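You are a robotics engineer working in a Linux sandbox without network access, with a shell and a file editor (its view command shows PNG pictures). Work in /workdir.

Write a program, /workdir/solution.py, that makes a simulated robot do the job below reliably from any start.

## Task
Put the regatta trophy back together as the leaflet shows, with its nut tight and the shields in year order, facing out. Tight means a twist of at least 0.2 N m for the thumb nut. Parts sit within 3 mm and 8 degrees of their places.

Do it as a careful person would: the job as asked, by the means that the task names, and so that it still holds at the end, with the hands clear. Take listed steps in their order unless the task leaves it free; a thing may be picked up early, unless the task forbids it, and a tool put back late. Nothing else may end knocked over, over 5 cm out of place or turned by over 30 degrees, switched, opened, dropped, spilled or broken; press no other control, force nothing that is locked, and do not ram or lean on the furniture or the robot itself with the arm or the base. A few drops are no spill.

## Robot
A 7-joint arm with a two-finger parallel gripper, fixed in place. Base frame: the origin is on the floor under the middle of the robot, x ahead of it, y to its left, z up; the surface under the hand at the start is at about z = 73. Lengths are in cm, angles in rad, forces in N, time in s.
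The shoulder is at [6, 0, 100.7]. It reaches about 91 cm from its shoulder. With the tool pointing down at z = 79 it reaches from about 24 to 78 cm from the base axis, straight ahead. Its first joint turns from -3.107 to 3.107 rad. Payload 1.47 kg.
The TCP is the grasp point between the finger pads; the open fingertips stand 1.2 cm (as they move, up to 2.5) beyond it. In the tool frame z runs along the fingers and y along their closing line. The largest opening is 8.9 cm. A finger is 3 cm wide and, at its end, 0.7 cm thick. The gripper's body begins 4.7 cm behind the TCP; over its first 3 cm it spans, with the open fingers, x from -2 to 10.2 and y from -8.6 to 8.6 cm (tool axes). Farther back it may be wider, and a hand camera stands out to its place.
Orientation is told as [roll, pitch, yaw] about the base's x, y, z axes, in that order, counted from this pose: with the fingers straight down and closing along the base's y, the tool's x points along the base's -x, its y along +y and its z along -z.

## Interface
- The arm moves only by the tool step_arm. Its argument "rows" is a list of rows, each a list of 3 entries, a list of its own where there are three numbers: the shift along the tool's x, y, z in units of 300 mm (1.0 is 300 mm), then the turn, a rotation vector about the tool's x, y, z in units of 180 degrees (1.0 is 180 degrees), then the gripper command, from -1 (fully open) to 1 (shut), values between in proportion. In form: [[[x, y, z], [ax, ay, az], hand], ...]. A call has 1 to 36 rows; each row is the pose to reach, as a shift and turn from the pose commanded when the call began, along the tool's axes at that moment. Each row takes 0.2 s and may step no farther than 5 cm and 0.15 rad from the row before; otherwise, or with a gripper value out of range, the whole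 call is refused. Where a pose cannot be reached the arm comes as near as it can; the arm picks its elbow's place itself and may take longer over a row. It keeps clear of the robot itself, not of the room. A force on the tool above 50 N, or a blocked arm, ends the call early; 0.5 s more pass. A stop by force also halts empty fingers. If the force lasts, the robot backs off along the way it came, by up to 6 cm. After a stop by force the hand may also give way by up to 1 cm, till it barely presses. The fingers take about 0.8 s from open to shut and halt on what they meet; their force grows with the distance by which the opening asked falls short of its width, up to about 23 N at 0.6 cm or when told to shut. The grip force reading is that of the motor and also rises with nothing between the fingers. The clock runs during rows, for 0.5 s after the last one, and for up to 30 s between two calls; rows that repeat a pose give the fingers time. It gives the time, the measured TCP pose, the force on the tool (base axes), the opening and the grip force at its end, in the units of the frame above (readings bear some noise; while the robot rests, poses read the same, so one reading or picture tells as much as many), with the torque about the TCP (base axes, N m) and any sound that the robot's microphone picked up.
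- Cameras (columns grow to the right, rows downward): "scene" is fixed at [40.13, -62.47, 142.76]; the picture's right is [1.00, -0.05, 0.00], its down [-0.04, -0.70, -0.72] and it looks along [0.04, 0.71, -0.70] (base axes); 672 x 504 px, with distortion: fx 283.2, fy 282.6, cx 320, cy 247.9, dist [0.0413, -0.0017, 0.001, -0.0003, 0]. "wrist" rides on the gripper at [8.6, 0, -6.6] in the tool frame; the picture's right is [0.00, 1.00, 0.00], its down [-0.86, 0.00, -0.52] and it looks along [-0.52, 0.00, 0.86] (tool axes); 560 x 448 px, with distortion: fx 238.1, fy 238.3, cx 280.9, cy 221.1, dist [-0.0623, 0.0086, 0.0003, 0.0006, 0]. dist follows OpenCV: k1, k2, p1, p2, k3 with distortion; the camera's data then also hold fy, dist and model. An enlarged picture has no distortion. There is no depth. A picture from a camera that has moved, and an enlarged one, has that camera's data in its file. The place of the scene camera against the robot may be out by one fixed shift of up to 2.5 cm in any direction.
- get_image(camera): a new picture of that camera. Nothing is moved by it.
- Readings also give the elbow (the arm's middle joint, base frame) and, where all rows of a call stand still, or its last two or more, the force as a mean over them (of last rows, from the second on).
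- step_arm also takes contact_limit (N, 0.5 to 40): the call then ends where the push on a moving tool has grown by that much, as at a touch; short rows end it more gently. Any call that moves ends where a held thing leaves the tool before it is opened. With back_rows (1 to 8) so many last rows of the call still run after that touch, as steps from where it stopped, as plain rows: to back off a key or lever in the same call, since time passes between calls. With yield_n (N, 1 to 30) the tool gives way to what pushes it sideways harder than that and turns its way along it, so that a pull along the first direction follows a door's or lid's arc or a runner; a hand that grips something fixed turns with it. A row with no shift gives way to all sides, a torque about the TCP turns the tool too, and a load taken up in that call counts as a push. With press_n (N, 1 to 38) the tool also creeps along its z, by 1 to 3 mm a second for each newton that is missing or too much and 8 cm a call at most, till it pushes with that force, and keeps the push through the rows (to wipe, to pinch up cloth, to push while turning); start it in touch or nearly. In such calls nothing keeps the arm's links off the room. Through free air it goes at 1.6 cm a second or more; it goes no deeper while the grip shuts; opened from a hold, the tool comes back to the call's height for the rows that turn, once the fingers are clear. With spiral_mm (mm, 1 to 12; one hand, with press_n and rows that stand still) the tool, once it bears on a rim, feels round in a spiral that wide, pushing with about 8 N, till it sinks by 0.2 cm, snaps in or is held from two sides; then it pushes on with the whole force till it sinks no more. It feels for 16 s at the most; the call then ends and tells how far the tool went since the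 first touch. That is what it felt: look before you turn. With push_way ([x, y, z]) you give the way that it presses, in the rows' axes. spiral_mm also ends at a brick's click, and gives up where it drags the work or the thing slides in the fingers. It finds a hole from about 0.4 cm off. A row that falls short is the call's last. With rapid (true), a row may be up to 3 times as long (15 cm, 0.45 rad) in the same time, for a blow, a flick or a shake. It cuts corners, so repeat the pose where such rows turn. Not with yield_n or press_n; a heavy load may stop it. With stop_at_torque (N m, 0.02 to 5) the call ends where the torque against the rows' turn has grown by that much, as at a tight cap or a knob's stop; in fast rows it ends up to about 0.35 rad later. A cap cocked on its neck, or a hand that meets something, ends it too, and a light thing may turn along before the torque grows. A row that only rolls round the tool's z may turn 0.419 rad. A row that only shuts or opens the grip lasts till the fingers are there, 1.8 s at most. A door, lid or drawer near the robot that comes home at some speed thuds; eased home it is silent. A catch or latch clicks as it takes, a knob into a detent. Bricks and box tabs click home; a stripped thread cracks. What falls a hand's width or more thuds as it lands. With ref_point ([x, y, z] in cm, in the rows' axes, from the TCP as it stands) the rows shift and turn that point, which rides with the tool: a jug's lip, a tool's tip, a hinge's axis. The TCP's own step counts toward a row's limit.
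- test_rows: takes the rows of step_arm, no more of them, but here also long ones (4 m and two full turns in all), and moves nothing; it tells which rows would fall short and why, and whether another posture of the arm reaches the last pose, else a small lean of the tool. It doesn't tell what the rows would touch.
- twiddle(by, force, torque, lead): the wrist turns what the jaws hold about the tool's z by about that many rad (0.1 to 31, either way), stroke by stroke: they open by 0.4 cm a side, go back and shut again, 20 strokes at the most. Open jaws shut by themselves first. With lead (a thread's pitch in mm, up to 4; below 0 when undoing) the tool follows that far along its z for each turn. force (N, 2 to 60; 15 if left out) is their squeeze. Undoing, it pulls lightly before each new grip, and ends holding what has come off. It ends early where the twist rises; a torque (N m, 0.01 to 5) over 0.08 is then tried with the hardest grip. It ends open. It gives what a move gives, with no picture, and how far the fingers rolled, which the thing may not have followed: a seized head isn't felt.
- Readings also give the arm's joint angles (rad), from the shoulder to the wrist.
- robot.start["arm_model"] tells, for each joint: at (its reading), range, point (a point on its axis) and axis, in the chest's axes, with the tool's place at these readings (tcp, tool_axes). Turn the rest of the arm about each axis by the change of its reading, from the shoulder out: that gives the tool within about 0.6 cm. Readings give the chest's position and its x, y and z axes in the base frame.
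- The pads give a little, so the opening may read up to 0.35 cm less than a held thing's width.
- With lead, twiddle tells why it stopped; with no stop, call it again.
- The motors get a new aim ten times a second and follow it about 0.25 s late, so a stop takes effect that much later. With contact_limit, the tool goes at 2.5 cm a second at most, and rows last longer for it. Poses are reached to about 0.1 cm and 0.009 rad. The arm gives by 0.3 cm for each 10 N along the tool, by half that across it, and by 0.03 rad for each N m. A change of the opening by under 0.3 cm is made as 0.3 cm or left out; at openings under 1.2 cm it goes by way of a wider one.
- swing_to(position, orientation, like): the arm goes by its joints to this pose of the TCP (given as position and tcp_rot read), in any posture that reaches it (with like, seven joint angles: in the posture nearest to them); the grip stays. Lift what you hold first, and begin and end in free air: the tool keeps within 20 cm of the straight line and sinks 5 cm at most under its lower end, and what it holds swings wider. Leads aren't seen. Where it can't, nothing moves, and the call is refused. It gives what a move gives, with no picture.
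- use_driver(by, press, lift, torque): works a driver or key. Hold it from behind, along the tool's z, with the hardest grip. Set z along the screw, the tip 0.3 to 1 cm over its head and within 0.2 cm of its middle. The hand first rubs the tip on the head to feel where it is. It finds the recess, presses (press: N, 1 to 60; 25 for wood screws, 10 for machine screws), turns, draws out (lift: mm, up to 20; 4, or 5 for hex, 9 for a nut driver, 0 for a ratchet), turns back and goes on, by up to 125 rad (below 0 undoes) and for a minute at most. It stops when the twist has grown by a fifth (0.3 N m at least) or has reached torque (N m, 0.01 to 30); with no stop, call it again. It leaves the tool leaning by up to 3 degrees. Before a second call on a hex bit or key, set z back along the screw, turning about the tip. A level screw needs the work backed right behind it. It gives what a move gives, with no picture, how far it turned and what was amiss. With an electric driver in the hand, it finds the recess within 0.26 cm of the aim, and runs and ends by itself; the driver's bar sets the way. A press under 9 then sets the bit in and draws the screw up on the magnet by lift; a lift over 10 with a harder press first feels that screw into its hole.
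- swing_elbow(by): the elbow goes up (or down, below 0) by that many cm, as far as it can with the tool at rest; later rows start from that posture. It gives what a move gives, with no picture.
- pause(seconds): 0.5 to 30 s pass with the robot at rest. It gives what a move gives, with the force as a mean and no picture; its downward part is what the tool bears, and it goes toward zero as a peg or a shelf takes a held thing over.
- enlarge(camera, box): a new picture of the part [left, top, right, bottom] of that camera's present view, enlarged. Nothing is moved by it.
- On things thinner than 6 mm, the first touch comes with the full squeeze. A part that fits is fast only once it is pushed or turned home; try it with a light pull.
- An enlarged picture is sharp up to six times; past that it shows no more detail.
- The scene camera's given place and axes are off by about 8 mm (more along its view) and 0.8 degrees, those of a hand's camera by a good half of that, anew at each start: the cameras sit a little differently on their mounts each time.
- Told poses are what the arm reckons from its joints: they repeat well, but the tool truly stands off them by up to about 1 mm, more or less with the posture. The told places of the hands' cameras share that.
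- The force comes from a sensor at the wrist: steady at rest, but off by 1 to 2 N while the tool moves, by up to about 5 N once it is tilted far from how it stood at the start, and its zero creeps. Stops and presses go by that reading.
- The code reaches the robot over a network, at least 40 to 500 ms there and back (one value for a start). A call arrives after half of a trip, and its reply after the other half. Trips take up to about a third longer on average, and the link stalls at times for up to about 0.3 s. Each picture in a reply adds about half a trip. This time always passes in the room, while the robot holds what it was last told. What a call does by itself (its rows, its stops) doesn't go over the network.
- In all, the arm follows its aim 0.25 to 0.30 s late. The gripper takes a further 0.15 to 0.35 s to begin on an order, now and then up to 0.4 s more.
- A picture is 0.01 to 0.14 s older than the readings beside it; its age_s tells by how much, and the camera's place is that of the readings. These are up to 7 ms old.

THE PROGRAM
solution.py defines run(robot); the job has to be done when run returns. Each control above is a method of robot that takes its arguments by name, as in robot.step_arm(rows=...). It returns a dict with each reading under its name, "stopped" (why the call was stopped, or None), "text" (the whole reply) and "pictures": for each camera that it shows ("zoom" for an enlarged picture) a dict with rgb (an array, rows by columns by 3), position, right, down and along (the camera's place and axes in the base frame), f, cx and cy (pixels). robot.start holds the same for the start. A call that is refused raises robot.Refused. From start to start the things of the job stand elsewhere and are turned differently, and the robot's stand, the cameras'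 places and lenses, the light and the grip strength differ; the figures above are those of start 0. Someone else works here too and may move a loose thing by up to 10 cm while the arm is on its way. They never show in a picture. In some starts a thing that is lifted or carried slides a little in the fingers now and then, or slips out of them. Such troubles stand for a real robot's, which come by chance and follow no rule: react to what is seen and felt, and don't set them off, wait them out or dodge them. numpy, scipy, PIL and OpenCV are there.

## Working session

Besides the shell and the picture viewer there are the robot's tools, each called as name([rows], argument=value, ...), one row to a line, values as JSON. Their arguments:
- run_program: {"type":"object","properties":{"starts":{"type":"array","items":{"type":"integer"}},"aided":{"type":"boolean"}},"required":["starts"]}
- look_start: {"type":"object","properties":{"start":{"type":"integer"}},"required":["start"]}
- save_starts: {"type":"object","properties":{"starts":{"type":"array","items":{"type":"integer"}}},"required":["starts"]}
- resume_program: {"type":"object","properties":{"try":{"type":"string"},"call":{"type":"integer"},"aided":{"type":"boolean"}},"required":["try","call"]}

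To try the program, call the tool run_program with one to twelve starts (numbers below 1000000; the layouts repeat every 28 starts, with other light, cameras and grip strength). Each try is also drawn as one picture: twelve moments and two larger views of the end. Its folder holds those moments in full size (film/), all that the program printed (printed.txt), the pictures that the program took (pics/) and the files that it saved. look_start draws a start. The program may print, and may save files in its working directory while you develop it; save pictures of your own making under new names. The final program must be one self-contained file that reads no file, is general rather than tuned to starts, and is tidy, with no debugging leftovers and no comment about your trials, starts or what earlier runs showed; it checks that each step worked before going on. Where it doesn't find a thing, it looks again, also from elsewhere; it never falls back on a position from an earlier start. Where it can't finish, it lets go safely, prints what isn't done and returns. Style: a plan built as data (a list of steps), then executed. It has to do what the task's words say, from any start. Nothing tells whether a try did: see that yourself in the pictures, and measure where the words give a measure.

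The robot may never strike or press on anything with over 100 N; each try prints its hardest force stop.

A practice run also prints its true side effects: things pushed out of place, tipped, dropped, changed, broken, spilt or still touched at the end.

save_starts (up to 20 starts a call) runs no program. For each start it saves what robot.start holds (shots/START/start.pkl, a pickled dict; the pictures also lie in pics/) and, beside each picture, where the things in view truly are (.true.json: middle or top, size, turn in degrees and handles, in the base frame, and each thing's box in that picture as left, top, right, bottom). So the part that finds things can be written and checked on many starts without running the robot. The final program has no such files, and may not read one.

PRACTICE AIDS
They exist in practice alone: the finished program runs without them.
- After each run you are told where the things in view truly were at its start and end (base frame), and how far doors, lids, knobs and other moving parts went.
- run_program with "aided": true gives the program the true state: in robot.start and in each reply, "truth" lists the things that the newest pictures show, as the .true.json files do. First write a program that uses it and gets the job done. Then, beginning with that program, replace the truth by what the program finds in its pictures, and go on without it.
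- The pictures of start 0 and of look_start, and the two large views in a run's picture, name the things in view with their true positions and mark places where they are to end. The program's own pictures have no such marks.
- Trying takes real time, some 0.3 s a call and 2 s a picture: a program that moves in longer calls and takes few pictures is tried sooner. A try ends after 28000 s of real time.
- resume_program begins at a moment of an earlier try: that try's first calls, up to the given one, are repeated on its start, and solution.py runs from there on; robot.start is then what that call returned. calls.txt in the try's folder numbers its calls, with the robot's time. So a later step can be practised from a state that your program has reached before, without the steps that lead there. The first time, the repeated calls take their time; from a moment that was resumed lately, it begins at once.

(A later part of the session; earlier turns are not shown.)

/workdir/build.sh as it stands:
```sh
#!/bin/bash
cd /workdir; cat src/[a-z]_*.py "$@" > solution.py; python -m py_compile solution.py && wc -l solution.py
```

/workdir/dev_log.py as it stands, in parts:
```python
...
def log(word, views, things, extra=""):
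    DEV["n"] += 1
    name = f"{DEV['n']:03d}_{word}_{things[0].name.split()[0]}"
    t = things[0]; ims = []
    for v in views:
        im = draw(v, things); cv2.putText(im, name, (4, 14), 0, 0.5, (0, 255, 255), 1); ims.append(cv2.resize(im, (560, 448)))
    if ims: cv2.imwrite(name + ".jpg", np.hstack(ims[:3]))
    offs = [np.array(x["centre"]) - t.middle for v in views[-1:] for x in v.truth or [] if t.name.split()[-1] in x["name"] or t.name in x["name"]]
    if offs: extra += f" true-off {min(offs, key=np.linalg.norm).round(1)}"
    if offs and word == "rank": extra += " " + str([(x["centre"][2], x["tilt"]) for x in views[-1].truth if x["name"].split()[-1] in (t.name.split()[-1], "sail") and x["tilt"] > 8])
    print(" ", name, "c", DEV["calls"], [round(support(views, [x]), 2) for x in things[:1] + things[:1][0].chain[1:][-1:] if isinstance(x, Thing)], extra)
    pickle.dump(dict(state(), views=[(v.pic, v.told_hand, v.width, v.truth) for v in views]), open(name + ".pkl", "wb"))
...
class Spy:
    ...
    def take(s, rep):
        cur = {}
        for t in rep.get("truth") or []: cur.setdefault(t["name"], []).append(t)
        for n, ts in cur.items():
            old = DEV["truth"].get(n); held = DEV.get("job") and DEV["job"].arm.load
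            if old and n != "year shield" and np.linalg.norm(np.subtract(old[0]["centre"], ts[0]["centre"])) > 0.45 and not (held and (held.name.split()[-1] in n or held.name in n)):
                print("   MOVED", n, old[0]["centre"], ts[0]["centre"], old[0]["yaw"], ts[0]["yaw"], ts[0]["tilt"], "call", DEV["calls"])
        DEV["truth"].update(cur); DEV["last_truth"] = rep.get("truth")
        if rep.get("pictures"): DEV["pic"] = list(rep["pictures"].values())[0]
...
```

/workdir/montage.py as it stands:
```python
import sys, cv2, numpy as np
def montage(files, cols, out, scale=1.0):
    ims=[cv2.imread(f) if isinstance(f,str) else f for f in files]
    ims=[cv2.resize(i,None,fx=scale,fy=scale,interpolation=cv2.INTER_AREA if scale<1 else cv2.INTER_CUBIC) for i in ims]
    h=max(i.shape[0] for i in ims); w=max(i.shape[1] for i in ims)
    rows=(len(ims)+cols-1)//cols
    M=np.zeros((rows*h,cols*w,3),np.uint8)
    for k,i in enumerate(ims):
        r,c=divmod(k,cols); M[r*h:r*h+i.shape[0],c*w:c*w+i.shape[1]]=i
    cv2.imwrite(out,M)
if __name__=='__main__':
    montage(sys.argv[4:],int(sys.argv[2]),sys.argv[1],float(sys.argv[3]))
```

View /workdir/tmp/m.png

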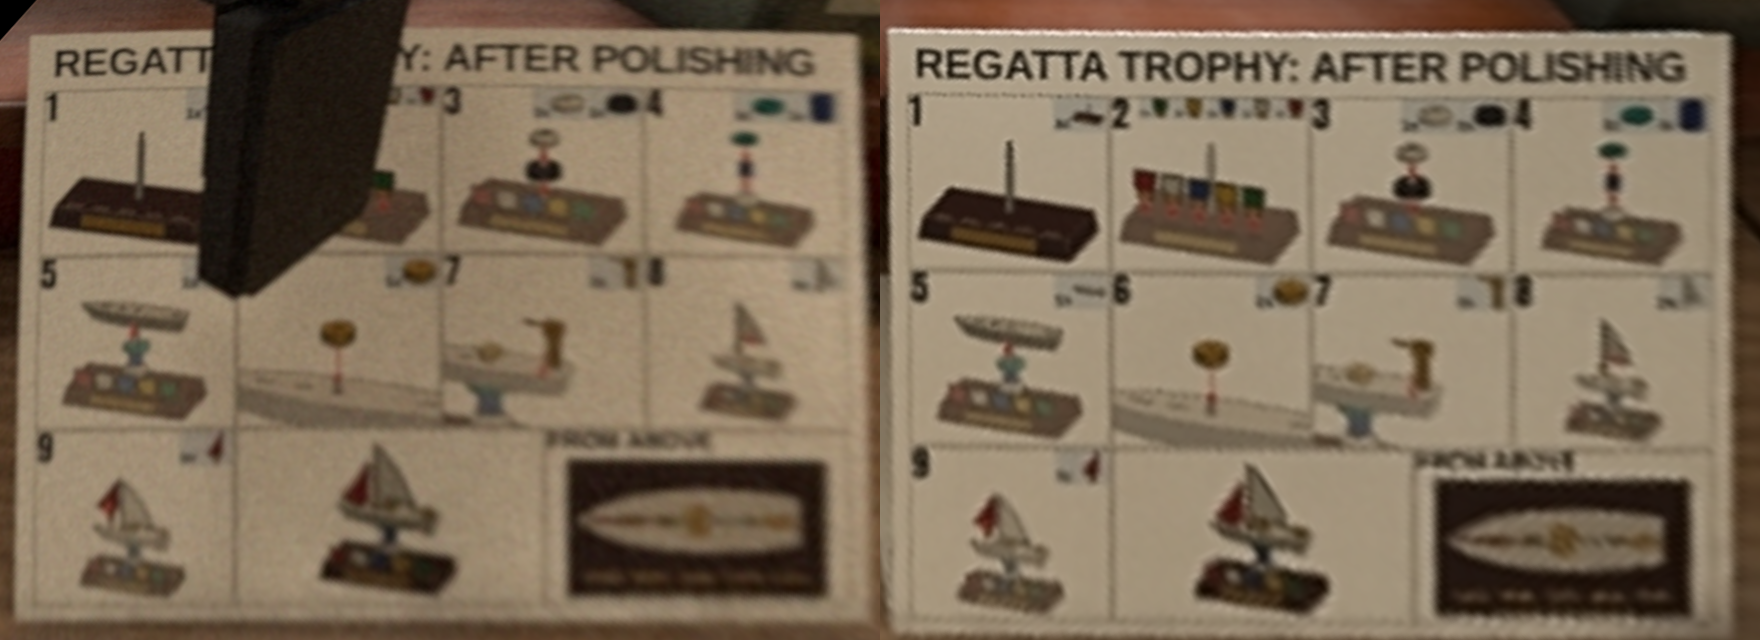

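run_program(starts=[219,220,221,222,223,224,225,226,227,228,229,230])

```text
start 219: the program ran to its end; ended at 1041 s after 638 calls; force stops 0; side effects: none; picture: runs/031_start219/film.png
truly, at the start (base frame, cm): trophy plinth middle [52.6, 12.4, 80.2], turned 3.0 degrees; round tier middle [49.0, 25.0, 73.9], turned -9.0 degrees; bell foot middle [57.7, 44.2, 73.8], turned -147.0 degrees; column middle [32.0, 44.0, 74.3], turned -15.0 degrees; sea disc middle [46.0, 36.4, 73.6], turned -103.0 degrees; boat hull middle [34.2, 19.9, 74.3], turned -83.0 degrees; mainsail middle [53.3, -14.9, 83.0], turned -102.0 degrees; jib sail middle [51.0, -25.8, 81.3], turned -102.0 degrees; rudder middle [46.5, -18.0, 76.2], turned -102.0 degrees; year shield middle [35.1, -20.2, 76.0], turned -90.0 degrees; year shield middle [35.1, -3.4, 76.0], turned -90.0 degrees; year shield middle [35.1, -25.8, 76.0], turned -90.0 degrees; year shield middle [35.1, -14.6, 76.0], turned -90.0 degrees; year shield middle [35.1, -9.0, 76.0], turned -90.0 degrees; thumb nut middle [56.6, 28.1, 73.7], turned 156.0 degrees
truly, at the end (base frame, cm): trophy plinth middle [52.6, 12.4, 80.2], turned 3.0 degrees; round tier middle [52.5, 13.1, 77.3], turned 107.0 degrees; bell foot middle [59.6, 40.3, 75.1], turned -90.0 degrees; column middle [32.0, 44.0, 74.3], turned -15.0 degrees; sea disc middle [46.0, 36.4, 73.6], turned -103.0 degrees; boat hull middle [34.2, 19.9, 74.3], turned -83.0 degrees; mainsail middle [53.3, -14.9, 83.0], turned -102.0 degrees; jib sail middle [51.0, -25.8, 81.3], turned -102.0 degrees; rudder middle [46.5, -18.0, 76.2], turned -102.0 degrees; year shield middle [44.4, 7.5, 77.4], turned 3.0 degrees; year shield middle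 [48.6, 7.8, 77.4], turned 3.0 degrees; year shield middle [52.8, 7.9, 77.4], turned 3.0 degrees; year shield middle [57.0, 8.1, 77.4], turned 3.0 degrees; year shield middle [61.2, 8.3, 77.4], turned 3.0 degrees; thumb nut middle [56.7, 28.4, 73.7], turned 156.0 degrees; red plug middle [50.9, 57.2, 73.6], turned -90.0 degrees
the red shield has slipped out of the fingers; trying again
the red shield does not go in; trying again
the bell foot has slipped out of the fingers; trying again
the fingers did not get round the bell foot: stopped in row 28: the force on the tool changed by as much as was asked; the commanded pose now lies on the row's line, as far along as the tool got; trying again
Stopping: too many attempts to thread the bell foot have failed.
Not done: bell foot, column, sea disc, hull, thumb nut, rudder, mainsail, jib.

start 220: the program ran to its end; ended at 1225 s after 588 calls; force stops 0; side effects: none; picture: runs/031_start220/film.png
truly, at the start (base frame, cm): trophy plinth middle [32.3, 47.9, 80.2], turned -47.0 degrees; round tier middle [13.2, 61.5, 73.9], turned 83.0 degrees; bell foot middle [5.9, 72.7, 73.8], turned -71.0 degrees; column middle [9.8, 34.5, 74.3], turned -8.0 degrees; sea disc middle [0.3, 63.5, 73.6], turned 71.0 degrees; boat hull middle [10.5, 46.4, 74.3], turned -52.0 degrees; mainsail middle [47.3, 30.4, 83.0], turned -72.0 degrees; jib sail middle [50.8, 19.9, 81.3], turned -72.0 degrees; rudder middle [43.0, 24.4, 76.2], turned -72.0 degrees; year shield middle [33.7, 13.5, 76.0], turned -50.0 degrees; year shield middle [22.8, 26.3, 76.0], turned -50.0 degrees; year shield middle [37.3, 9.2, 76.0], turned -50.0 degrees; year shield middle [30.1, 17.8, 76.0], turned -50.0 degrees; year shield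 middle [26.5, 22.0, 76.0], turned -50.0 degrees; thumb nut middle [19.3, 74.8, 73.7], turned -139.0 degrees; sail block middle [45.8, 25.5, 75.2], turned -72.0 degrees
truly, at the end (base frame, cm): trophy plinth middle [32.3, 47.9, 80.2], turned -47.0 degrees; round tier middle [32.9, 48.3, 77.3], turned 167.0 degrees; bell foot middle [32.9, 48.4, 79.0], turned 19.0 degrees; sea disc middle [32.8, 48.4, 83.0], turned 22.0 degrees; boat hull middle [32.3, 48.9, 84.9], turned -48.0 degrees; mainsail middle [33.5, 47.6, 91.8], turned -48.0 degrees; jib sail middle [28.1, 53.5, 90.1], turned -47.0 degrees; rudder middle [37.1, 43.6, 85.0], turned -48.0 degrees; year shield middle [23.4, 51.0, 77.4], turned -47.0 degrees; year shield middle [26.2, 47.9, 77.4], turned -47.0 degrees; year shield middle [29.2, 44.9, 77.4], turned -47.0 degrees; year shield middle [31.9, 41.8, 77.4], turned -47.0 degrees; year shield middle [34.7, 38.7, 77.4], turned -47.0 degrees; thumb nut middle [32.8, 48.4, 86.9], turned 32.0 degrees; leaflet middle [44.4, 62.0, 86.3], turned -45.0 degrees; regatta trophy middle [73.7, 53.6, 115.9], turned -45.0 degrees
The trophy is together.

start 221: the program ran to its end; ended at 1543 s after 806 calls; force stops 0; side effects: none; picture: runs/031_start221/film.png
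truly, at the start (base frame, cm): trophy plinth middle [37.3, 43.6, 80.2], turned -49.0 degrees; round tier middle [14.5, 56.3, 73.9], turned 127.0 degrees; bell foot middle [2.3, 70.3, 73.8], turned -47.0 degrees; column middle [15.6, 65.4, 74.3], turned -6.0 degrees; sea disc middle [22.4, 39.3, 73.6], turned -105.0 degrees; boat hull middle [9.8, 48.5, 74.3], turned -51.0 degrees; mainsail middle [55.9, 30.1, 83.0], turned -67.0 degrees; jib sail middle [60.2, 19.9, 81.3], turned -67.0 degrees; rudder middle [52.1, 23.7, 76.2], turned -67.0 degrees; year shield middle [46.0, 15.1, 76.0], turned -44.0 degrees; year shield middle [33.9, 26.7, 76.0], turned -44.0 degrees; year shield middle [50.1, 11.2, 76.0], turned -44.0 degrees; year shield middle [42.0, 19.0, 76.0], turned -44.0 degrees; year shield middle [38.0, 22.9, 76.0], turned -44.0 degrees; thumb nut middle [17.6, 72.2, 73.7], turned -76.0 degrees; leaflet middle [46.5, 67.3, 86.3], turned -47.0 degrees
truly, at the end (base frame, cm): trophy plinth middle [37.2, 43.6, 80.2], turned -49.0 degrees; round tier middle [37.7, 44.1, 77.3], turned 117.0 degrees; bell foot middle [37.7, 44.0, 79.0], turned 40.0 degrees; sea disc middle [37.7, 44.1, 83.0], turned -129.0 degrees; boat hull middle [37.2, 44.7, 84.9], turned -48.0 degrees; mainsail middle [38.4, 43.4, 91.8], turned -48.0 degrees; jib sail middle [33.1, 49.3, 90.1], turned -48.0 degrees; rudder middle [41.9, 39.4, 85.0], turned -49.0 degrees; year shield middle [28.3, 47.1, 77.4], turned -50.0 degrees; year shield middle [31.1, 43.9, 77.4], turned -50.0 degrees; year shield middle [33.7, 40.7, 77.4], turned -49.0 degrees; year shield middle [36.4, 37.5, 77.4], turned -49.0 degrees; year shield middle [39.2, 34.3, 77.4], turned -49.0 degrees; thumb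 nut middle [37.7, 44.1, 86.9], turned -140.0 degrees; leaflet middle [46.5, 67.3, 86.3], turned -47.0 degrees
the white shield has slipped out of the fingers; trying again
the green shield has slipped out of the fingers; trying again
the round tier has slipped out of the fingers; trying again
the bell foot is not where it was; trying again
the mainsail does not go in; trying again
the mainsail does not go in; trying again
the mainsail does not go in; trying again
the mainsail does not go in; trying again
the mainsail does not go in; trying again
the jib does not go in; trying again
The trophy is together.

start 222: the program ran to its end; ended at 1140 s after 576 calls; force stops 0; side effects: none; picture: runs/031_start222/film.png
truly, at the start (base frame, cm): trophy plinth middle [26.1, 47.3, 80.2], turned -43.0 degrees; round tier middle [6.7, 43.4, 73.9], turned -85.0 degrees; bell foot middle [17.0, 38.7, 73.8], turned 49.0 degrees; column middle [18.5, 71.3, 74.3], turned 150.0 degrees; sea disc middle [5.9, 62.2, 73.6], turned 25.0 degrees; boat hull middle [-6.1, 55.4, 74.3], turned -78.0 degrees; mainsail middle [48.9, 38.7, 83.0], turned -42.0 degrees; jib sail middle [57.2, 31.3, 81.3], turned -42.0 degrees; rudder middle [48.2, 31.3, 76.2], turned -42.0 degrees; year shield middle [32.7, 18.6, 76.0], turned -47.0 degrees; year shield middle [21.4, 31.0, 76.0], turned -47.0 degrees; year shield middle [36.5, 14.5, 76.0], turned -47.0 degrees; year shield middle [28.9, 22.7, 76.0], turned -47.0 degrees; year shield middle [25.1, 26.9, 76.0], turned -47.0 degrees; thumb nut middle [8.9, 73.2, 73.7], turned -15.0 degrees; sail block middle [50.0, 33.7, 75.2], turned -42.0 degrees
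truly, at the end (base frame, cm): trophy plinth middle [26.1, 47.3, 80.2], turned -43.0 degrees; round tier middle [26.6, 47.8, 77.3], turned -83.0 degrees; boat hull middle [26.0, 48.3, 84.9], turned -43.0 degrees; mainsail middle [27.2, 47.1, 91.8], turned -43.0 degrees; jib sail middle [21.4, 52.6, 90.1], turned -43.0 degrees; rudder middle [31.3, 43.5, 85.0], turned -42.0 degrees; year shield middle [16.8, 49.7, 77.4], turned -43.0 degrees; year shield middle [19.9, 46.8, 77.4], turned -42.0 degrees; year shield middle [23.1, 44.0, 77.4], turned -42.0 degrees; year shield middle [26.1, 41.2, 77.4], turned -42.0 degrees; year shield middle [29.3, 38.4, 77.4], turned -43.0 degrees; thumb nut middle [26.6, 47.8, 86.9], turned 24.0 degrees; leaflet middle [45.0, 61.9, 86.3], turned -45.0 degrees
the blue shield has slipped out of the fingers; trying again
the thumb nut is not where it was; trying again
The trophy is together.

start 223: the program ran to its end; ended at 906 s after 478 calls; force stops 0; side effects: none; picture: runs/031_start223/film.png
truly, at the start (base frame, cm): trophy plinth middle [50.8, 41.4, 80.2], turned -47.0 degrees; round tier middle [11.4, 65.5, 73.9], turned -143.0 degrees; bell foot middle [27.6, 67.5, 73.8], turned 20.0 degrees; column middle [39.7, 55.3, 74.3], turned -70.0 degrees; sea disc middle [23.3, 59.8, 73.6], turned 16.0 degrees; boat hull middle [17.3, 45.6, 74.3], turned -47.0 degrees; mainsail middle [67.3, 27.9, 83.0], turned -46.0 degrees; jib sail middle [75.0, 19.9, 81.3], turned -46.0 degrees; rudder middle [66.0, 20.5, 76.2], turned -46.0 degrees; year shield middle [53.0, 21.6, 76.0], turned -42.0 degrees; year shield middle [40.6, 32.8, 76.0], turned -42.0 degrees; year shield middle [57.2, 17.8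, 76.0], turned -42.0 degrees; year shield middle [48.9, 25.3, 76.0], turned -42.0 degrees; year shield middle [44.7, 29.1, 76.0], turned -42.0 degrees; thumb nut middle [34.3, 51.8, 73.7], turned 163.0 degrees; shield strip middle [48.9, 25.3, 74.0], turned -42.0 degrees
truly, at the end (base frame, cm): trophy plinth middle [50.8, 41.4, 80.2], turned -47.0 degrees; round tier middle [51.3, 42.0, 77.3], turned 126.0 degrees; bell foot middle [51.2, 42.0, 79.0], turned 132.0 degrees; column middle [51.4, 42.0, 81.1], turned -92.0 degrees; sea disc middle [51.3, 41.9, 83.0], turned -53.0 degrees; boat hull middle [50.8, 42.5, 84.9], turned -47.0 degrees; mainsail middle [52.0, 41.3, 91.8], turned -47.0 degrees; jib sail middle [46.5, 47.1, 90.1], turned -48.0 degrees; rudder middle [55.6, 37.3, 85.0], turned -47.0 degrees; year shield middle [41.8, 44.5, 77.4], turned -47.0 degrees; year shield middle [44.7, 41.4, 77.4], turned -47.0 degrees; year shield middle [47.6, 38.3, 77.4], turned -47.0 degrees; year shield middle [50.4, 35.3, 77.4], turned -47.0 degrees; year shield middle [53.3, 32.2, 77.4], turned -48.0 degrees; thumb nut middle [51.3, 41.9, 86.9], turned 163.0 degrees; shield strip middle [48.9, 25.3, 74.0], turned -42.0 degrees
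The trophy is together.

start 224: the program ran to its end; ended at 946 s after 514 calls; force stops 0; side effects: none; picture: runs/031_start224/film.png
truly, at the start (base frame, cm): trophy plinth middle [42.7, 42.8, 80.2], turned -39.0 degrees; round tier middle [7.6, 68.8, 73.9], turned -159.0 degrees; bell foot middle [26.3, 52.3, 73.8], turned 2.0 degrees; column middle [27.1, 69.0, 74.3], turned 176.0 degrees; sea disc middle [20.4, 57.8, 73.6], turned 65.0 degrees; boat hull middle [17.5, 46.0, 74.3], turned -44.0 degrees; mainsail middle [60.6, 30.3, 83.0], turned -51.0 degrees; jib sail middle [67.5, 21.6, 81.3], turned -51.0 degrees; rudder middle [58.6, 23.1, 76.2], turned -51.0 degrees; year shield middle [45.1, 14.7, 76.0], turned -48.0 degrees; year shield middle [33.9, 27.2, 76.0], turned -48.0 degrees; year shield middle [48.8, 10.5, 76.0], turned -48.0 degrees; year shield middle [41.3, 18.9, 76.0], turned -48.0 degrees; year shield middle [37.6, 23.1, 76.0], turned -48.0 degrees; thumb nut middle [28.0, 31.0, 73.7], turned 101.0 degrees; shield strip middle [41.3, 18.9, 74.0], turned -48.0 degrees
truly, at the end (base frame, cm): trophy plinth middle [42.7, 42.8, 80.2], turned -39.0 degrees; round tier middle [43.2, 43.4, 77.3], turned 118.0 degrees; bell foot middle [43.1, 43.4, 79.0], turned -61.0 degrees; column middle [43.2, 43.4, 81.1], turned 116.0 degrees; boat hull middle [42.5, 43.9, 84.9], turned -39.0 degrees; mainsail middle [43.9, 42.8, 91.8], turned -40.0 degrees; jib sail middle [37.7, 47.8, 90.1], turned -39.0 degrees; rudder middle [48.0, 39.3, 85.0], turned -39.0 degrees; year shield middle [33.3, 44.7, 77.4], turned -39.0 degrees; year shield middle [36.6, 42.0, 77.4], turned -39.0 degrees; year shield middle [39.9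, 39.4, 77.4], turned -40.0 degrees; year shield middle [43.2, 36.6, 77.4], turned -40.0 degrees; year shield middle [46.4, 34.0, 77.4], turned -40.0 degrees; thumb nut middle [43.2, 43.4, 86.9], turned 21.0 degrees; leaflet middle [56.8, 55.4, 86.3], turned -45.0 degrees; regatta trophy middle [84.3, 50.1, 115.9], turned -45.0 degrees
the hull has slipped out of the fingers; trying again
The trophy is together.

start 225: the program ran to its end; ended at 1149 s after 611 calls; force stops 0; side effects: none; picture: runs/031_start225/film.png
truly, at the start (base frame, cm): trophy plinth middle [47.5, 42.7, 80.2], turned 148.0 degrees; round tier middle [16.7, 68.0, 73.9], turned 62.0 degrees; bell foot middle [33.1, 34.8, 73.8], turned -81.0 degrees; column middle [20.6, 61.7, 74.3], turned -116.0 degrees; sea disc middle [31.0, 60.9, 73.6], turned -163.0 degrees; boat hull middle [18.9, 45.3, 74.3], turned -61.0 degrees; mainsail middle [70.3, 30.8, 83.0], turned -43.0 degrees; jib sail middle [78.4, 23.2, 81.3], turned -43.0 degrees; rudder middle [69.4, 23.4, 76.2], turned -43.0 degrees; year shield middle [51.5, 15.2, 76.0], turned -34.0 degrees; year shield middle [37.7, 24.7, 76.0], turned -34.0 degrees; year shield middle [56.1, 12.0, 76.0], turned -34.0 degrees; year shield middle [46.9, 18.3, 76.0], turned -34.0 degrees; year shield middle [42.3, 21.5, 76.0], turned -34.0 degrees; thumb nut middle [28.9, 27.2, 73.7], turned -10.0 degrees; shield strip middle [46.9, 18.3, 74.0], turned -34.0 degrees
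truly, at the end (base frame, cm): trophy plinth middle [47.5, 42.7, 80.2], turned 148.0 degrees; round tier middle [47.1, 42.1, 77.3], turned 124.0 degrees; boat hull middle [47.8, 41.6, 84.9], turned 148.0 degrees; mainsail middle [46.3, 42.5, 91.8], turned 148.0 degrees; jib sail middle [53.1, 38.3, 90.1], turned 148.0 degrees; rudder middle [41.7, 45.4, 85.0], turned 148.0 degrees; year shield middle [57.0, 42.0, 77.4], turned 148.0 degrees; year shield middle [53.4, 44.2, 77.4], turned 148.0 degrees; year shield middle [49.8, 46.5, 77.4], turned 147.0 degrees; year shield middle [46.3, 48.7, 77.4], turned 147.0 degrees; year shield middle [42.8, 50.9, 77.4], turned 148.0 degrees; thumb nut middle [47.1, 42.1, 86.9], turned -90.0 degrees; leaflet middle [61.5, 59.2, 86.3], turned -46.0 degrees
the round tier has slipped out of the fingers; trying again
The trophy is together.

start 226: the program ran to its end; ended at 997 s after 478 calls; force stops 0; side effects: none; picture: runs/031_start226/film.png
truly, at the start (base frame, cm): trophy plinth middle [30.6, 49.8, 80.2], turned -52.0 degrees; round tier middle [19.7, 41.7, 73.9], turned -130.0 degrees; bell foot middle [18.2, 70.8, 73.8], turned -133.0 degrees; column middle [12.8, 74.7, 74.3], turned 106.0 degrees; sea disc middle [5.9, 65.6, 73.6], turned -174.0 degrees; boat hull middle [4.7, 51.1, 74.3], turned -59.0 degrees; mainsail middle [46.6, 32.6, 83.0], turned -55.0 degrees; jib sail middle [52.9, 23.5, 81.3], turned -55.0 degrees; rudder middle [44.2, 25.6, 76.2], turned -55.0 degrees; year shield middle [40.2, 18.2, 76.0], turned -45.0 degrees; year shield middle [28.3, 30.2, 76.0], turned -45.0 degrees; year shield middle [44.1, 14.3, 76.0], turned -45.0 degrees; year shield middle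 [36.2, 22.2, 76.0], turned -45.0 degrees; year shield middle [32.3, 26.2, 76.0], turned -45.0 degrees; thumb nut middle [13.0, 56.6, 73.7], turned -99.0 degrees; shield strip middle [36.2, 22.2, 74.0], turned -45.0 degrees
truly, at the end (base frame, cm): trophy plinth middle [30.6, 49.8, 80.2], turned -52.0 degrees; round tier middle [31.2, 50.2, 77.3], turned -24.0 degrees; bell foot middle [31.1, 50.1, 79.0], turned -46.0 degrees; column middle [31.2, 50.2, 81.1], turned -163.0 degrees; boat hull middle [30.7, 50.8, 84.9], turned -51.0 degrees; mainsail middle [31.8, 49.5, 91.8], turned -51.0 degrees; jib sail middle [26.8, 55.7, 90.1], turned -52.0 degrees; rudder middle [35.2, 45.3, 85.0], turned -52.0 degrees; year shield middle [21.9, 53.5, 77.4], turned -52.0 degrees; year shield middle [24.5, 50.4, 77.4], turned -52.0 degrees; year shield middle [27.0, 47.0, 77.4], turned -51.0 degrees; year shield middle [29.6, 43.7, 77.4], turned -52.0 degrees; year shield middle [32.2, 40.4, 77.4], turned -52.0 degrees; thumb nut middle [31.2, 50.2, 86.9], turned -67.0 degrees; leaflet middle [49.6, 60.6, 86.3], turned -47.0 degrees
The trophy is together.

start 227: the program ran to its end; ended at 1143 s after 510 calls; force stops 0; side effects: none; picture: runs/031_start227/film.png
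truly, at the start (base frame, cm): trophy plinth middle [43.7, 38.8, 80.2], turned -49.0 degrees; round tier middle [35.5, 68.8, 73.9], turned -111.0 degrees; bell foot middle [16.6, 70.8, 73.8], turned 101.0 degrees; column middle [21.7, 62.8, 74.3], turned -64.0 degrees; sea disc middle [29.7, 50.0, 73.6], turned -173.0 degrees; boat hull middle [14.3, 35.3, 74.3], turned 128.0 degrees; mainsail middle [58.9, 24.9, 83.0], turned -43.0 degrees; jib sail middle [67.0, 17.3, 81.3], turned -43.0 degrees; rudder middle [58.0, 17.6, 76.2], turned -43.0 degrees; year shield middle [50.4, 9.0, 76.0], turned -38.0 degrees; year shield middle [37.1, 19.3, 76.0], turned -38.0 degrees; year shield middle [54.8, 5.6, 76.0], turned -38.0 degrees; year shield middle [45.9, 12.4, 76.0], turned -38.0 degrees; year shield middle [41.5, 15.9, 76.0], turned -38.0 degrees; thumb nut middle [30.8, 23.7, 73.7], turned -86.0 degrees; leaflet middle [65.3, 46.8, 86.3], turned -48.0 degrees
truly, at the end (base frame, cm): trophy plinth middle [43.7, 38.8, 80.2], turned -49.0 degrees; round tier middle [44.2, 39.3, 77.3], turned -89.0 degrees; bell foot middle [44.1, 39.2, 79.0], turned -119.0 degrees; column middle [44.2, 39.2, 81.1], turned -42.0 degrees; sea disc middle [44.2, 39.3, 83.0], turned 164.0 degrees; boat hull middle [43.7, 39.9, 84.9], turned -49.0 degrees; mainsail middle [44.9, 38.6, 91.8], turned -49.0 degrees; jib sail middle [39.6, 44.5, 90.1], turned -49.0 degrees; rudder middle [48.4, 34.5, 85.0], turned -48.0 degrees; year shield middle [34.7, 42.1, 77.4], turned -49.0 degrees; year shield middle [37.5, 38.9, 77.4], turned -48.0 degrees; year shield middle [40.3, 35.8, 77.4], turned -49.0 degrees; year shield middle [42.9, 32.6, 77.4], turned -49.0 degrees; year shield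 middle [45.8, 29.5, 77.4], turned -49.0 degrees; thumb nut middle [44.2, 39.2, 86.9], turned -43.0 degrees; leaflet middle [65.3, 46.8, 86.3], turned -48.0 degrees
the bell foot had to be drawn into the open; trying again
The trophy is together.

start 228: the program ran to its end; ended at 1173 s after 539 calls; force stops 0; side effects: none; picture: runs/031_start228/film.png
truly, at the start (base frame, cm): trophy plinth middle [44.6, 43.5, 80.2], turned 44.0 degrees; round tier middle [28.3, 44.5, 73.9], turned 91.0 degrees; bell foot middle [14.6, 68.8, 73.8], turned -178.0 degrees; column middle [39.0, 60.7, 74.3], turned 68.0 degrees; sea disc middle [14.8, 45.0, 73.6], turned 159.0 degrees; boat hull middle [16.2, 55.1, 74.3], turned 133.0 degrees; mainsail middle [53.9, 30.7, 83.0], turned -29.0 degrees; jib sail middle [63.7, 25.3, 81.3], turned -29.0 degrees; rudder middle [54.9, 23.3, 76.2], turned -29.0 degrees; year shield middle [43.2, 21.0, 76.0], turned -40.0 degrees; year shield middle [30.3, 31.8, 76.0], turned -40.0 degrees; year shield middle [47.5, 17.4, 76.0], turned -40.0 degrees; year shield middle [38.9, 24.6, 76.0], turned -40.0 degrees; year shield middle [34.6, 28.2, 76.0], turned -40.0 degrees; thumb nut middle [27.4, 57.4, 73.7], turned -124.0 degrees; shield strip middle [38.9, 24.6, 74.0], turned -40.0 degrees
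truly, at the end (base frame, cm): trophy plinth middle [44.6, 43.5, 80.2], turned 44.0 degrees; round tier middle [44.1, 44.0, 77.3], turned 113.0 degrees; bell foot middle [44.1, 44.0, 79.0], turned -90.0 degrees; sea disc middle [44.1, 44.0, 83.0], turned 88.0 degrees; boat hull middle [43.5, 43.4, 84.9], turned 44.0 degrees; mainsail middle [44.6, 44.7, 91.8], turned 44.0 degrees; jib sail middle [39.0, 39.1, 90.1], turned 44.0 degrees; rudder middle [48.6, 48.5, 85.0], turned 44.0 degrees; year shield middle [41.7, 34.3, 77.4], turned 44.0 degrees; year shield middle [44.7, 37.3, 77.4], turned 43.0 degrees; year shield middle [47.7, 40.3, 77.4], turned 44.0 degrees; year shield middle [50.7, 43.1, 77.4], turned 43.0 degrees; year shield middle [53.7, 46.0, 77.4], turned 43.0 degrees; thumb nut middle [44.1, 44.0, 86.9], turned 98.0 degrees; shield strip middle [38.9, 24.7, 74.0], turned -40.0 degrees; sail block middle [56.1, 26.0, 75.2], turned -29.0 degrees
the round tier has slipped out of the fingers; trying again
The trophy is together.

start 229: the program ran to its end; ended at 933 s after 479 calls; force stops 0; side effects: none; picture: runs/031_start229/film.png
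truly, at the start (base frame, cm): trophy plinth middle [43.2, 48.7, 80.2], turned -37.0 degrees; round tier middle [27.3, 59.3, 73.9], turned 96.0 degrees; bell foot middle [16.5, 70.8, 73.8], turned -106.0 degrees; column middle [26.4, 69.2, 74.3], turned 89.0 degrees; sea disc middle [15.4, 54.7, 73.6], turned -162.0 degrees; boat hull middle [27.1, 39.6, 74.3], turned -49.0 degrees; mainsail middle [62.4, 34.9, 83.0], turned -74.0 degrees; jib sail middle [65.6, 24.3, 81.3], turned -74.0 degrees; rudder middle [57.9, 29.0, 76.2], turned -74.0 degrees; year shield middle [52.6, 9.5, 76.0], turned -60.0 degrees; year shield middle [44.2, 24.1, 76.0], turned -60.0 degrees; year shield middle [55.4, 4.7, 76.0], turned -60.0 degrees; year shield middle [49.8, 14.4, 76.0], turned -60.0 degrees; year shield middle [47.0, 19.2, 76.0], turned -60.0 degrees; thumb nut middle [13.9, 45.4, 73.7], turned -126.0 degrees
truly, at the end (base frame, cm): trophy plinth middle [43.2, 48.7, 80.2], turned -37.0 degrees; round tier middle [43.6, 49.3, 77.3], turned 33.0 degrees; bell foot middle [43.6, 49.3, 79.0], turned -13.0 degrees; column middle [43.5, 49.2, 81.1], turned 28.0 degrees; sea disc middle [43.5, 49.2, 83.0], turned -63.0 degrees; boat hull middle [42.9, 49.7, 84.9], turned -37.0 degrees; mainsail middle [44.3, 48.6, 91.8], turned -37.0 degrees; jib sail middle [38.0, 53.5, 90.1], turned -37.0 degrees; rudder middle [48.6, 45.4, 85.0], turned -37.0 degrees; year shield middle [33.7, 50.2, 77.4], turned -38.0 degrees; year shield middle [37.1, 47.8, 77.4], turned -37.0 degrees; year shield middle [40.4, 45.1, 77.4], turned -38.0 degrees; year shield middle [43.7, 42.6, 77.4], turned -38.0 degrees; year shield middle [47.1, 40.1, 77.4], turned -37.0 degrees; thumb nut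 middle [43.6, 49.2, 86.9], turned -109.0 degrees
The trophy is together.

start 230: the program ran to its end; ended at 919 s after 494 calls; force stops 0; side effects: none; picture: runs/031_start230/film.png
truly, at the start (base frame, cm): trophy plinth middle [41.9, 42.4, 80.2], turned -61.0 degrees; round tier middle [18.2, 74.7, 73.9], turned 38.0 degrees; bell foot middle [27.1, 69.9, 73.8], turned -139.0 degrees; column middle [8.4, 63.9, 74.3], turned -175.0 degrees; sea disc middle [20.7, 63.0, 73.6], turned -17.0 degrees; boat hull middle [5.6, 54.5, 74.3], turned -58.0 degrees; mainsail middle [59.0, 29.2, 83.0], turned -35.0 degrees; jib sail middle [68.1, 22.8, 81.3], turned -35.0 degrees; rudder middle [59.2, 21.7, 76.2], turned -35.0 degrees; year shield middle [33.8, 22.0, 76.0], turned -62.0 degrees; year shield middle [26.0, 36.8, 76.0], turned -62.0 degrees; year shield middle [36.4, 17.0, 76.0], turned -62.0 degrees; year shield middle [31.2, 26.9, 76.0], turned -62.0 degrees; year shield middle [28.6, 31.9, 76.0], turned -62.0 degrees; thumb nut middle [16.1, 39.7, 73.7], turned 114.0 degrees; shield strip middle [31.2, 26.9, 74.0], turned -62.0 degrees
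truly, at the end (base frame, cm): trophy plinth middle [41.9, 42.4, 80.2], turned -61.0 degrees; round tier middle [42.6, 42.7, 77.3], turned 47.0 degrees; boat hull middle [42.1, 43.4, 84.9], turned -61.0 degrees; mainsail middle [43.0, 41.9, 91.8], turned -61.0 degrees; jib sail middle [39.0, 48.9, 90.1], turned -61.0 degrees; rudder middle [45.6, 37.2, 85.0], turned -61.0 degrees; year shield middle [33.8, 47.4, 77.4], turned -61.0 degrees; year shield middle [36.0, 43.9, 77.4], turned -61.0 degrees; year shield middle [38.0, 40.2, 77.4], turned -61.0 degrees; year shield middle [40.0, 36.5, 77.4], turned -61.0 degrees; year shield middle [42.2, 32.8, 77.4], turned -61.0 degrees; thumb nut middle [42.5, 42.7, 86.9], turned -130.0 degrees; leaflet middle [55.6, 58.4, 86.3], turned -45.0 degrees; regatta trophy middle [84.3, 50.1, 115.9], turned -45.0 degrees; shield strip middle [31.2, 26.9, 74.0], turned -62.0 degrees
the bell foot is not where it was; trying again
The trophy is together.
```

```bash
cd /workdir; sed -i 's/old\[0\]\["yaw"\], ts\[0\]\["yaw"\], ts\[0\]\["tilt"\]/old[0].get("yaw"), ts[0].get("yaw"), ts[0].get("tilt")/; s/(x\["centre"\]\[2\], x\["tilt"\]) for x in views\[-1\].truth if x\["name"\].split()\[-1\] in (t.name.split()\[-1\], "sail") and x\["tilt"\] > 8/(x["centre"][2], x["tilt"]) for x in views[-1].truth if x["name"].split()[-1] in (t.name.split()[-1], "sail") and x.get("tilt", 0) > 8/' dev_log.py; ./build.sh dev_log.py; cat sum.sh; cat lib.py
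```

```text
1990 solution.py
#!/bin/bash
# sum.sh RUN: one block per start
for d in runs/$1_start*; do echo "== ${d#runs/}"; grep -h "faked\|sounded\|trying\|REFUSED\|Stop\|Not done\|together\|Traceback\|spiral\|drag" $d/printed.txt | sed 's/step_arm c [0-9]* .*spiral stopped.*sank.*/S+/; s/step_arm c [0-9]* .*spiral.*/S-/; s/overlap left.*//; s/faked slide//; s/; trying again//; s/sounded.*/snd/' | cut -c1-90 | tr '\n' '|' | sed 's/  */ /g'; echo; done
import glob, pickle, os, time, json, sys
for f in sorted(glob.glob('/workdir/src/[a-z]_*.py')):
    if 'h_job' in f and os.environ.get('NOJOB'): continue
    exec(compile(open(f).read(),f,'exec'))
from montage import montage
np.set_printoptions(precision=3,suppress=True,linewidth=170)
def load(f): return pickle.load(open(f,'rb'))
def draw(v,things,scale=1.0,gamma=0.75):
    im=((v.rgb[...,::-1]/255.)**gamma*255).astype(np.uint8)
    im=cv2.resize(im,None,fx=scale,fy=scale,interpolation=cv2.INTER_CUBIC)
    for t in things:
        pts,w,px,n=v.outline(t)
        if not len(px): continue
        r=max(1.2,0.05/v.pixel_size(pts.mean(0)))
        off,cl=v.edges_near(px,n,r)
        for p,o,c in zip(px,off,cl):
            q=(p+0.5)*scale-0.5
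            cv2.circle(im,(int(round(q[0]*16)),int(round(q[1]*16))),10,(0,255,0) if abs(o)<r and c>0.4 else (255,0,255),-1,cv2.LINE_AA,4)
    return im
class FakeRobot:
    class Refused(Exception): pass
    def __init__(s,start): s.start=load(f'/workdir/shots/{start%28}/start.pkl'); s.start.setdefault('stopped',None)
NAMES={'plinth':'trophy plinth','round tier':'round tier','bell foot':'bell foot','column':'column','sea disc':'sea disc','thumb nut':'thumb nut','hull':'boat hull'}
def truth_of(s):
    tr={}
    for f in glob.glob(f'/workdir/shots/{s%28}/pics/*.true.json'):
        cur={}
        for t in json.load(open(f))['things']: cur.setdefault(t['name'],[]).append(t)
        for n,v in cur.items():
            if len(v)>=len(tr.get(n,[])): tr[n]=v
    for f in glob.glob(f'/workdir/runs/015_start*/truth.pkl'):
        if int(f.split('_start')[1].split('/')[0])%28==s%28:
            for n,v in load(f).items(): tr.setdefault(n,v)
    T=lambda n:upright(*tr[n][0]['centre'][:2],TABLE,np.radians(tr[n][0]['yaw']))
    out={k:T(n) for k,n in NAMES.items() if n in tr}
    if 'hull' in out: out['hull']=out['hull']@upright(0.73)
    out['block']=T('rudder')@upright(-0.14,3.05); ys=tr['year shield']
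    out['strip']=T('shield strip') if 'shield strip' in tr else upright(*np.mean([y['centre'][:2] for y in ys],0),TABLE,np.radians(ys[0]['yaw']))
    if 'leaflet' in tr: out['leaflet']=T('leaflet')
    elif os.path.exists(f'/workdir/runs/014_start{s%28}/true.pkl'): out['leaflet']=load(f'/workdir/runs/014_start{s%28}/true.pkl')['leaflet']
    return out,tr
def sweeps(s,mount,things=(),key='pic'):
    ds=[load(f'/workdir/runs/015_start{s}/sweep{k}.pkl') for k in range(7)]
    return [View(d[key],mount,[(fingers(d['width']),d['hand'])],things) for d in ds]
SW=[122,123,135,113,120,127,131,114,124,139,125]
def restore(f):
    """job and views from a logged moment"""
    d=load(f); s=int(f.split('_start')[1].split('/')[0]); job=Job(FakeRobot(s)); job.eye.mount.put(d['mount']); job.arm.hand.put(d['hand']); job.arm.width=d['width']; job.arm.angles=d['angles']
    job.hold.put(d['hold'][0],job.arm.hand); job.hold.local=d['hold'][1]; job.arm.load_width=d['load_width']; job.scout.calibrated=True; job.grip=d.get('grip') and Grip(*d['grip']); job.eye.on_tool=d.get('on_tool',job.eye.on_tool)
    for n,(home,local,par) in d['things'].items():
        t=job.things[n]; t.put(home,None if par is None else job.hold if par=='hold' else job.things[par]); t.local=local
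        if par=='hold': job.arm.load=t
    job.arm.things[:]=[job.things[n] for n in d['known']]
    job.arm.bounds[1:]=[Thing('furniture',k,parent=job.things['leaflet']) for k in (FURNITURE,CLUTTER)]
    views=[View(p,job.eye.mount,[(fingers(w),h)],job.arm.things) for p,h,w,_ in d['views']]
    for v,x in zip(views,d['views']): v.truth=x[3]
    return job,views
def moment(run,s,n): return restore(glob.glob(f'/workdir/runs/{run:03d}_start{s}/{n:03d}_*.pkl')[0])
```

run_program(starts=[219,221], aided=true)

```text
start 219: the program ran to its end; ended at 1037 s after 533 calls; force stops 0; side effects: none; picture: runs/032_start219/film.png
truly, at the start (base frame, cm): trophy plinth middle [52.6, 12.4, 80.2], turned 3.0 degrees; round tier middle [49.0, 25.0, 73.9], turned -9.0 degrees; bell foot middle [57.7, 44.2, 73.8], turned -147.0 degrees; column middle [32.0, 44.0, 74.3], turned -15.0 degrees; sea disc middle [46.0, 36.4, 73.6], turned -103.0 degrees; boat hull middle [34.2, 19.9, 74.3], turned -83.0 degrees; mainsail middle [53.3, -14.9, 83.0], turned -102.0 degrees; jib sail middle [51.0, -25.8, 81.3], turned -102.0 degrees; rudder middle [46.5, -18.0, 76.2], turned -102.0 degrees; year shield middle [35.1, -20.2, 76.0], turned -90.0 degrees; year shield middle [35.1, -3.4, 76.0], turned -90.0 degrees; year shield middle [35.1, -25.8, 76.0], turned -90.0 degrees; year shield middle [35.1, -14.6, 76.0], turned -90.0 degrees; year shield middle [35.1, -9.0, 76.0], turned -90.0 degrees; thumb nut middle [56.6, 28.1, 73.7], turned 156.0 degrees
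truly, at the end (base frame, cm): trophy plinth middle [52.6, 12.4, 80.2], turned 3.0 degrees; round tier middle [52.5, 13.1, 77.3], turned 108.0 degrees; bell foot middle [52.6, 13.1, 79.0], turned -64.0 degrees; column middle [52.5, 13.1, 81.1], turned -155.0 degrees; sea disc middle [52.5, 13.1, 83.0], turned -145.0 degrees; boat hull middle [51.8, 13.1, 84.9], turned 3.0 degrees; mainsail middle [53.5, 13.2, 91.8], turned 3.0 degrees; jib sail middle [45.5, 12.8, 90.1], turned 2.0 degrees; rudder middle [59.0, 13.5, 85.0], turned 2.0 degrees; year shield middle [44.4, 7.5, 77.4], turned 3.0 degrees; year shield middle [48.6, 7.7, 77.4], turned 3.0 degrees; year shield middle [52.8, 7.9, 77.4], turned 3.0 degrees; year shield middle [57.0, 8.1, 77.4], turned 3.0 degrees; year shield middle [61.1, 8.3, 77.4], turned 3.0 degrees; thumb nut middle [52.6, 13.1, 86.9], turned -156.0 degrees; leaflet middle [75.6, 7.0, 86.3], turned -90.0 degrees

start 221: the program ran to its end; ended at 1208 s after 660 calls; force stops 0; side effects: none; picture: runs/032_start221/film.png
truly, at the start (base frame, cm): trophy plinth middle [37.3, 43.6, 80.2], turned -49.0 degrees; round tier middle [14.5, 56.3, 73.9], turned 127.0 degrees; bell foot middle [2.3, 70.3, 73.8], turned -47.0 degrees; column middle [15.6, 65.4, 74.3], turned -6.0 degrees; sea disc middle [22.4, 39.3, 73.6], turned -105.0 degrees; boat hull middle [9.8, 48.5, 74.3], turned -51.0 degrees; mainsail middle [55.9, 30.1, 83.0], turned -67.0 degrees; jib sail middle [60.2, 19.9, 81.3], turned -67.0 degrees; rudder middle [52.1, 23.7, 76.2], turned -67.0 degrees; year shield middle [46.0, 15.1, 76.0], turned -44.0 degrees; year shield middle [33.9, 26.7, 76.0], turned -44.0 degrees; year shield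 middle [50.1, 11.2, 76.0], turned -44.0 degrees; year shield middle [42.0, 19.0, 76.0], turned -44.0 degrees; year shield middle [38.0, 22.9, 76.0], turned -44.0 degrees; thumb nut middle [17.6, 72.2, 73.7], turned -76.0 degrees; leaflet middle [46.5, 67.3, 86.3], turned -47.0 degrees
truly, at the end (base frame, cm): trophy plinth middle [37.3, 43.6, 80.2], turned -49.0 degrees; round tier middle [37.8, 44.1, 77.3], turned 120.0 degrees; bell foot middle [37.7, 44.1, 79.0], turned 132.0 degrees; column middle [37.7, 44.1, 81.1], turned -5.0 degrees; sea disc middle [37.8, 44.1, 83.0], turned -17.0 degrees; boat hull middle [37.2, 44.7, 84.9], turned -48.0 degrees; mainsail middle [38.4, 43.4, 91.8], turned -49.0 degrees; jib sail middle [33.1, 49.4, 90.1], turned -48.0 degrees; rudder middle [42.0, 39.4, 85.0], turned -48.0 degrees; year shield middle [28.3, 47.0, 77.4], turned -49.0 degrees; year shield middle [31.1, 43.8, 77.4], turned -49.0 degrees; year shield middle [34.0, 40.7, 77.4], turned -49.0 degrees; year shield middle [36.6, 37.5, 77.4], turned -49.0 degrees; year shield middle [39.4, 34.4, 77.4], turned -49.0 degrees; thumb nut middle [37.8, 44.1, 86.9], turned -98.0 degrees; shield strip middle [42.0, 19.0, 74.0], turned -44.0 degrees
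```

```bash
cd /workdir; cat > sheet.py <<'EOF'
"""sheet.py RUN START FROM TO [STEP] [COLS] -> tmp/m.png: contact sheet of a try's own pictures"""
import sys, cv2, glob, numpy as np
run, start, a, b = sys.argv[1], sys.argv[2], int(sys.argv[3]), int(sys.argv[4])
step = int(sys.argv[5]) if len(sys.argv) > 5 else 1; cols = int(sys.argv[6]) if len(sys.argv) > 6 else 6
fs = [f for f in sorted(glob.glob(f'runs/{run}_start{start}/pics/*.png')) if a <= int(f.split('/')[-1][:3]) <= b][::step]
w = 1500 // cols; ims = []
for f in fs:
    im = cv2.resize(cv2.imread(f), (w, w * 4 // 5), interpolation=cv2.INTER_AREA); im = ((im / 255.) ** 0.75 * 255).astype(np.uint8)
    cv2.putText(im, f.split('/')[-1][:3], (2, 12), 0, 0.45, (0, 255, 255), 1); ims.append(im)
ims += [0 * ims[0]] * (-len(ims) % cols)
cv2.imwrite('tmp/m.png', np.vstack([np.hstack(ims[i:i + cols]) for i in range(0, len(ims), cols)])); print(len(fs))
EOF
./build.sh >/dev/null; ls runs/031_start219/pics | grep png | wc -l; ls runs/031_start219/pics | tail -1; python sheet.py 031 219 350 510 1 7
```

```text
180
689_zoom.png
38
```

View /workdir/tmp/m.png

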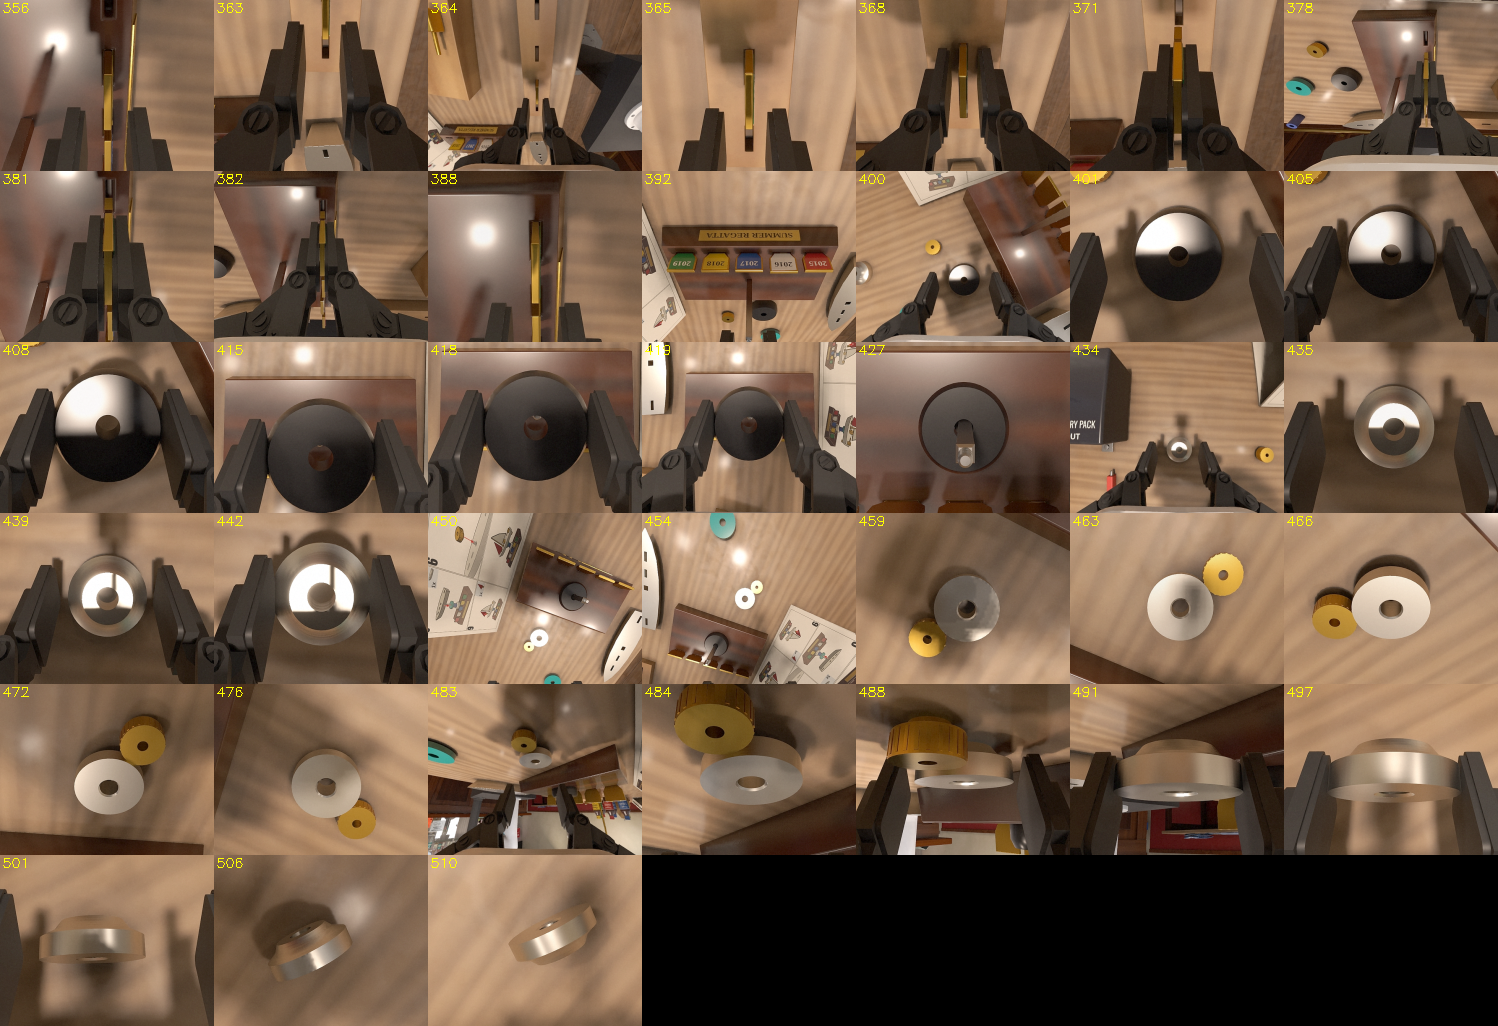

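```bash
cd /workdir; python sheet.py 031 219 497 700 1 8
```

```text
61
```

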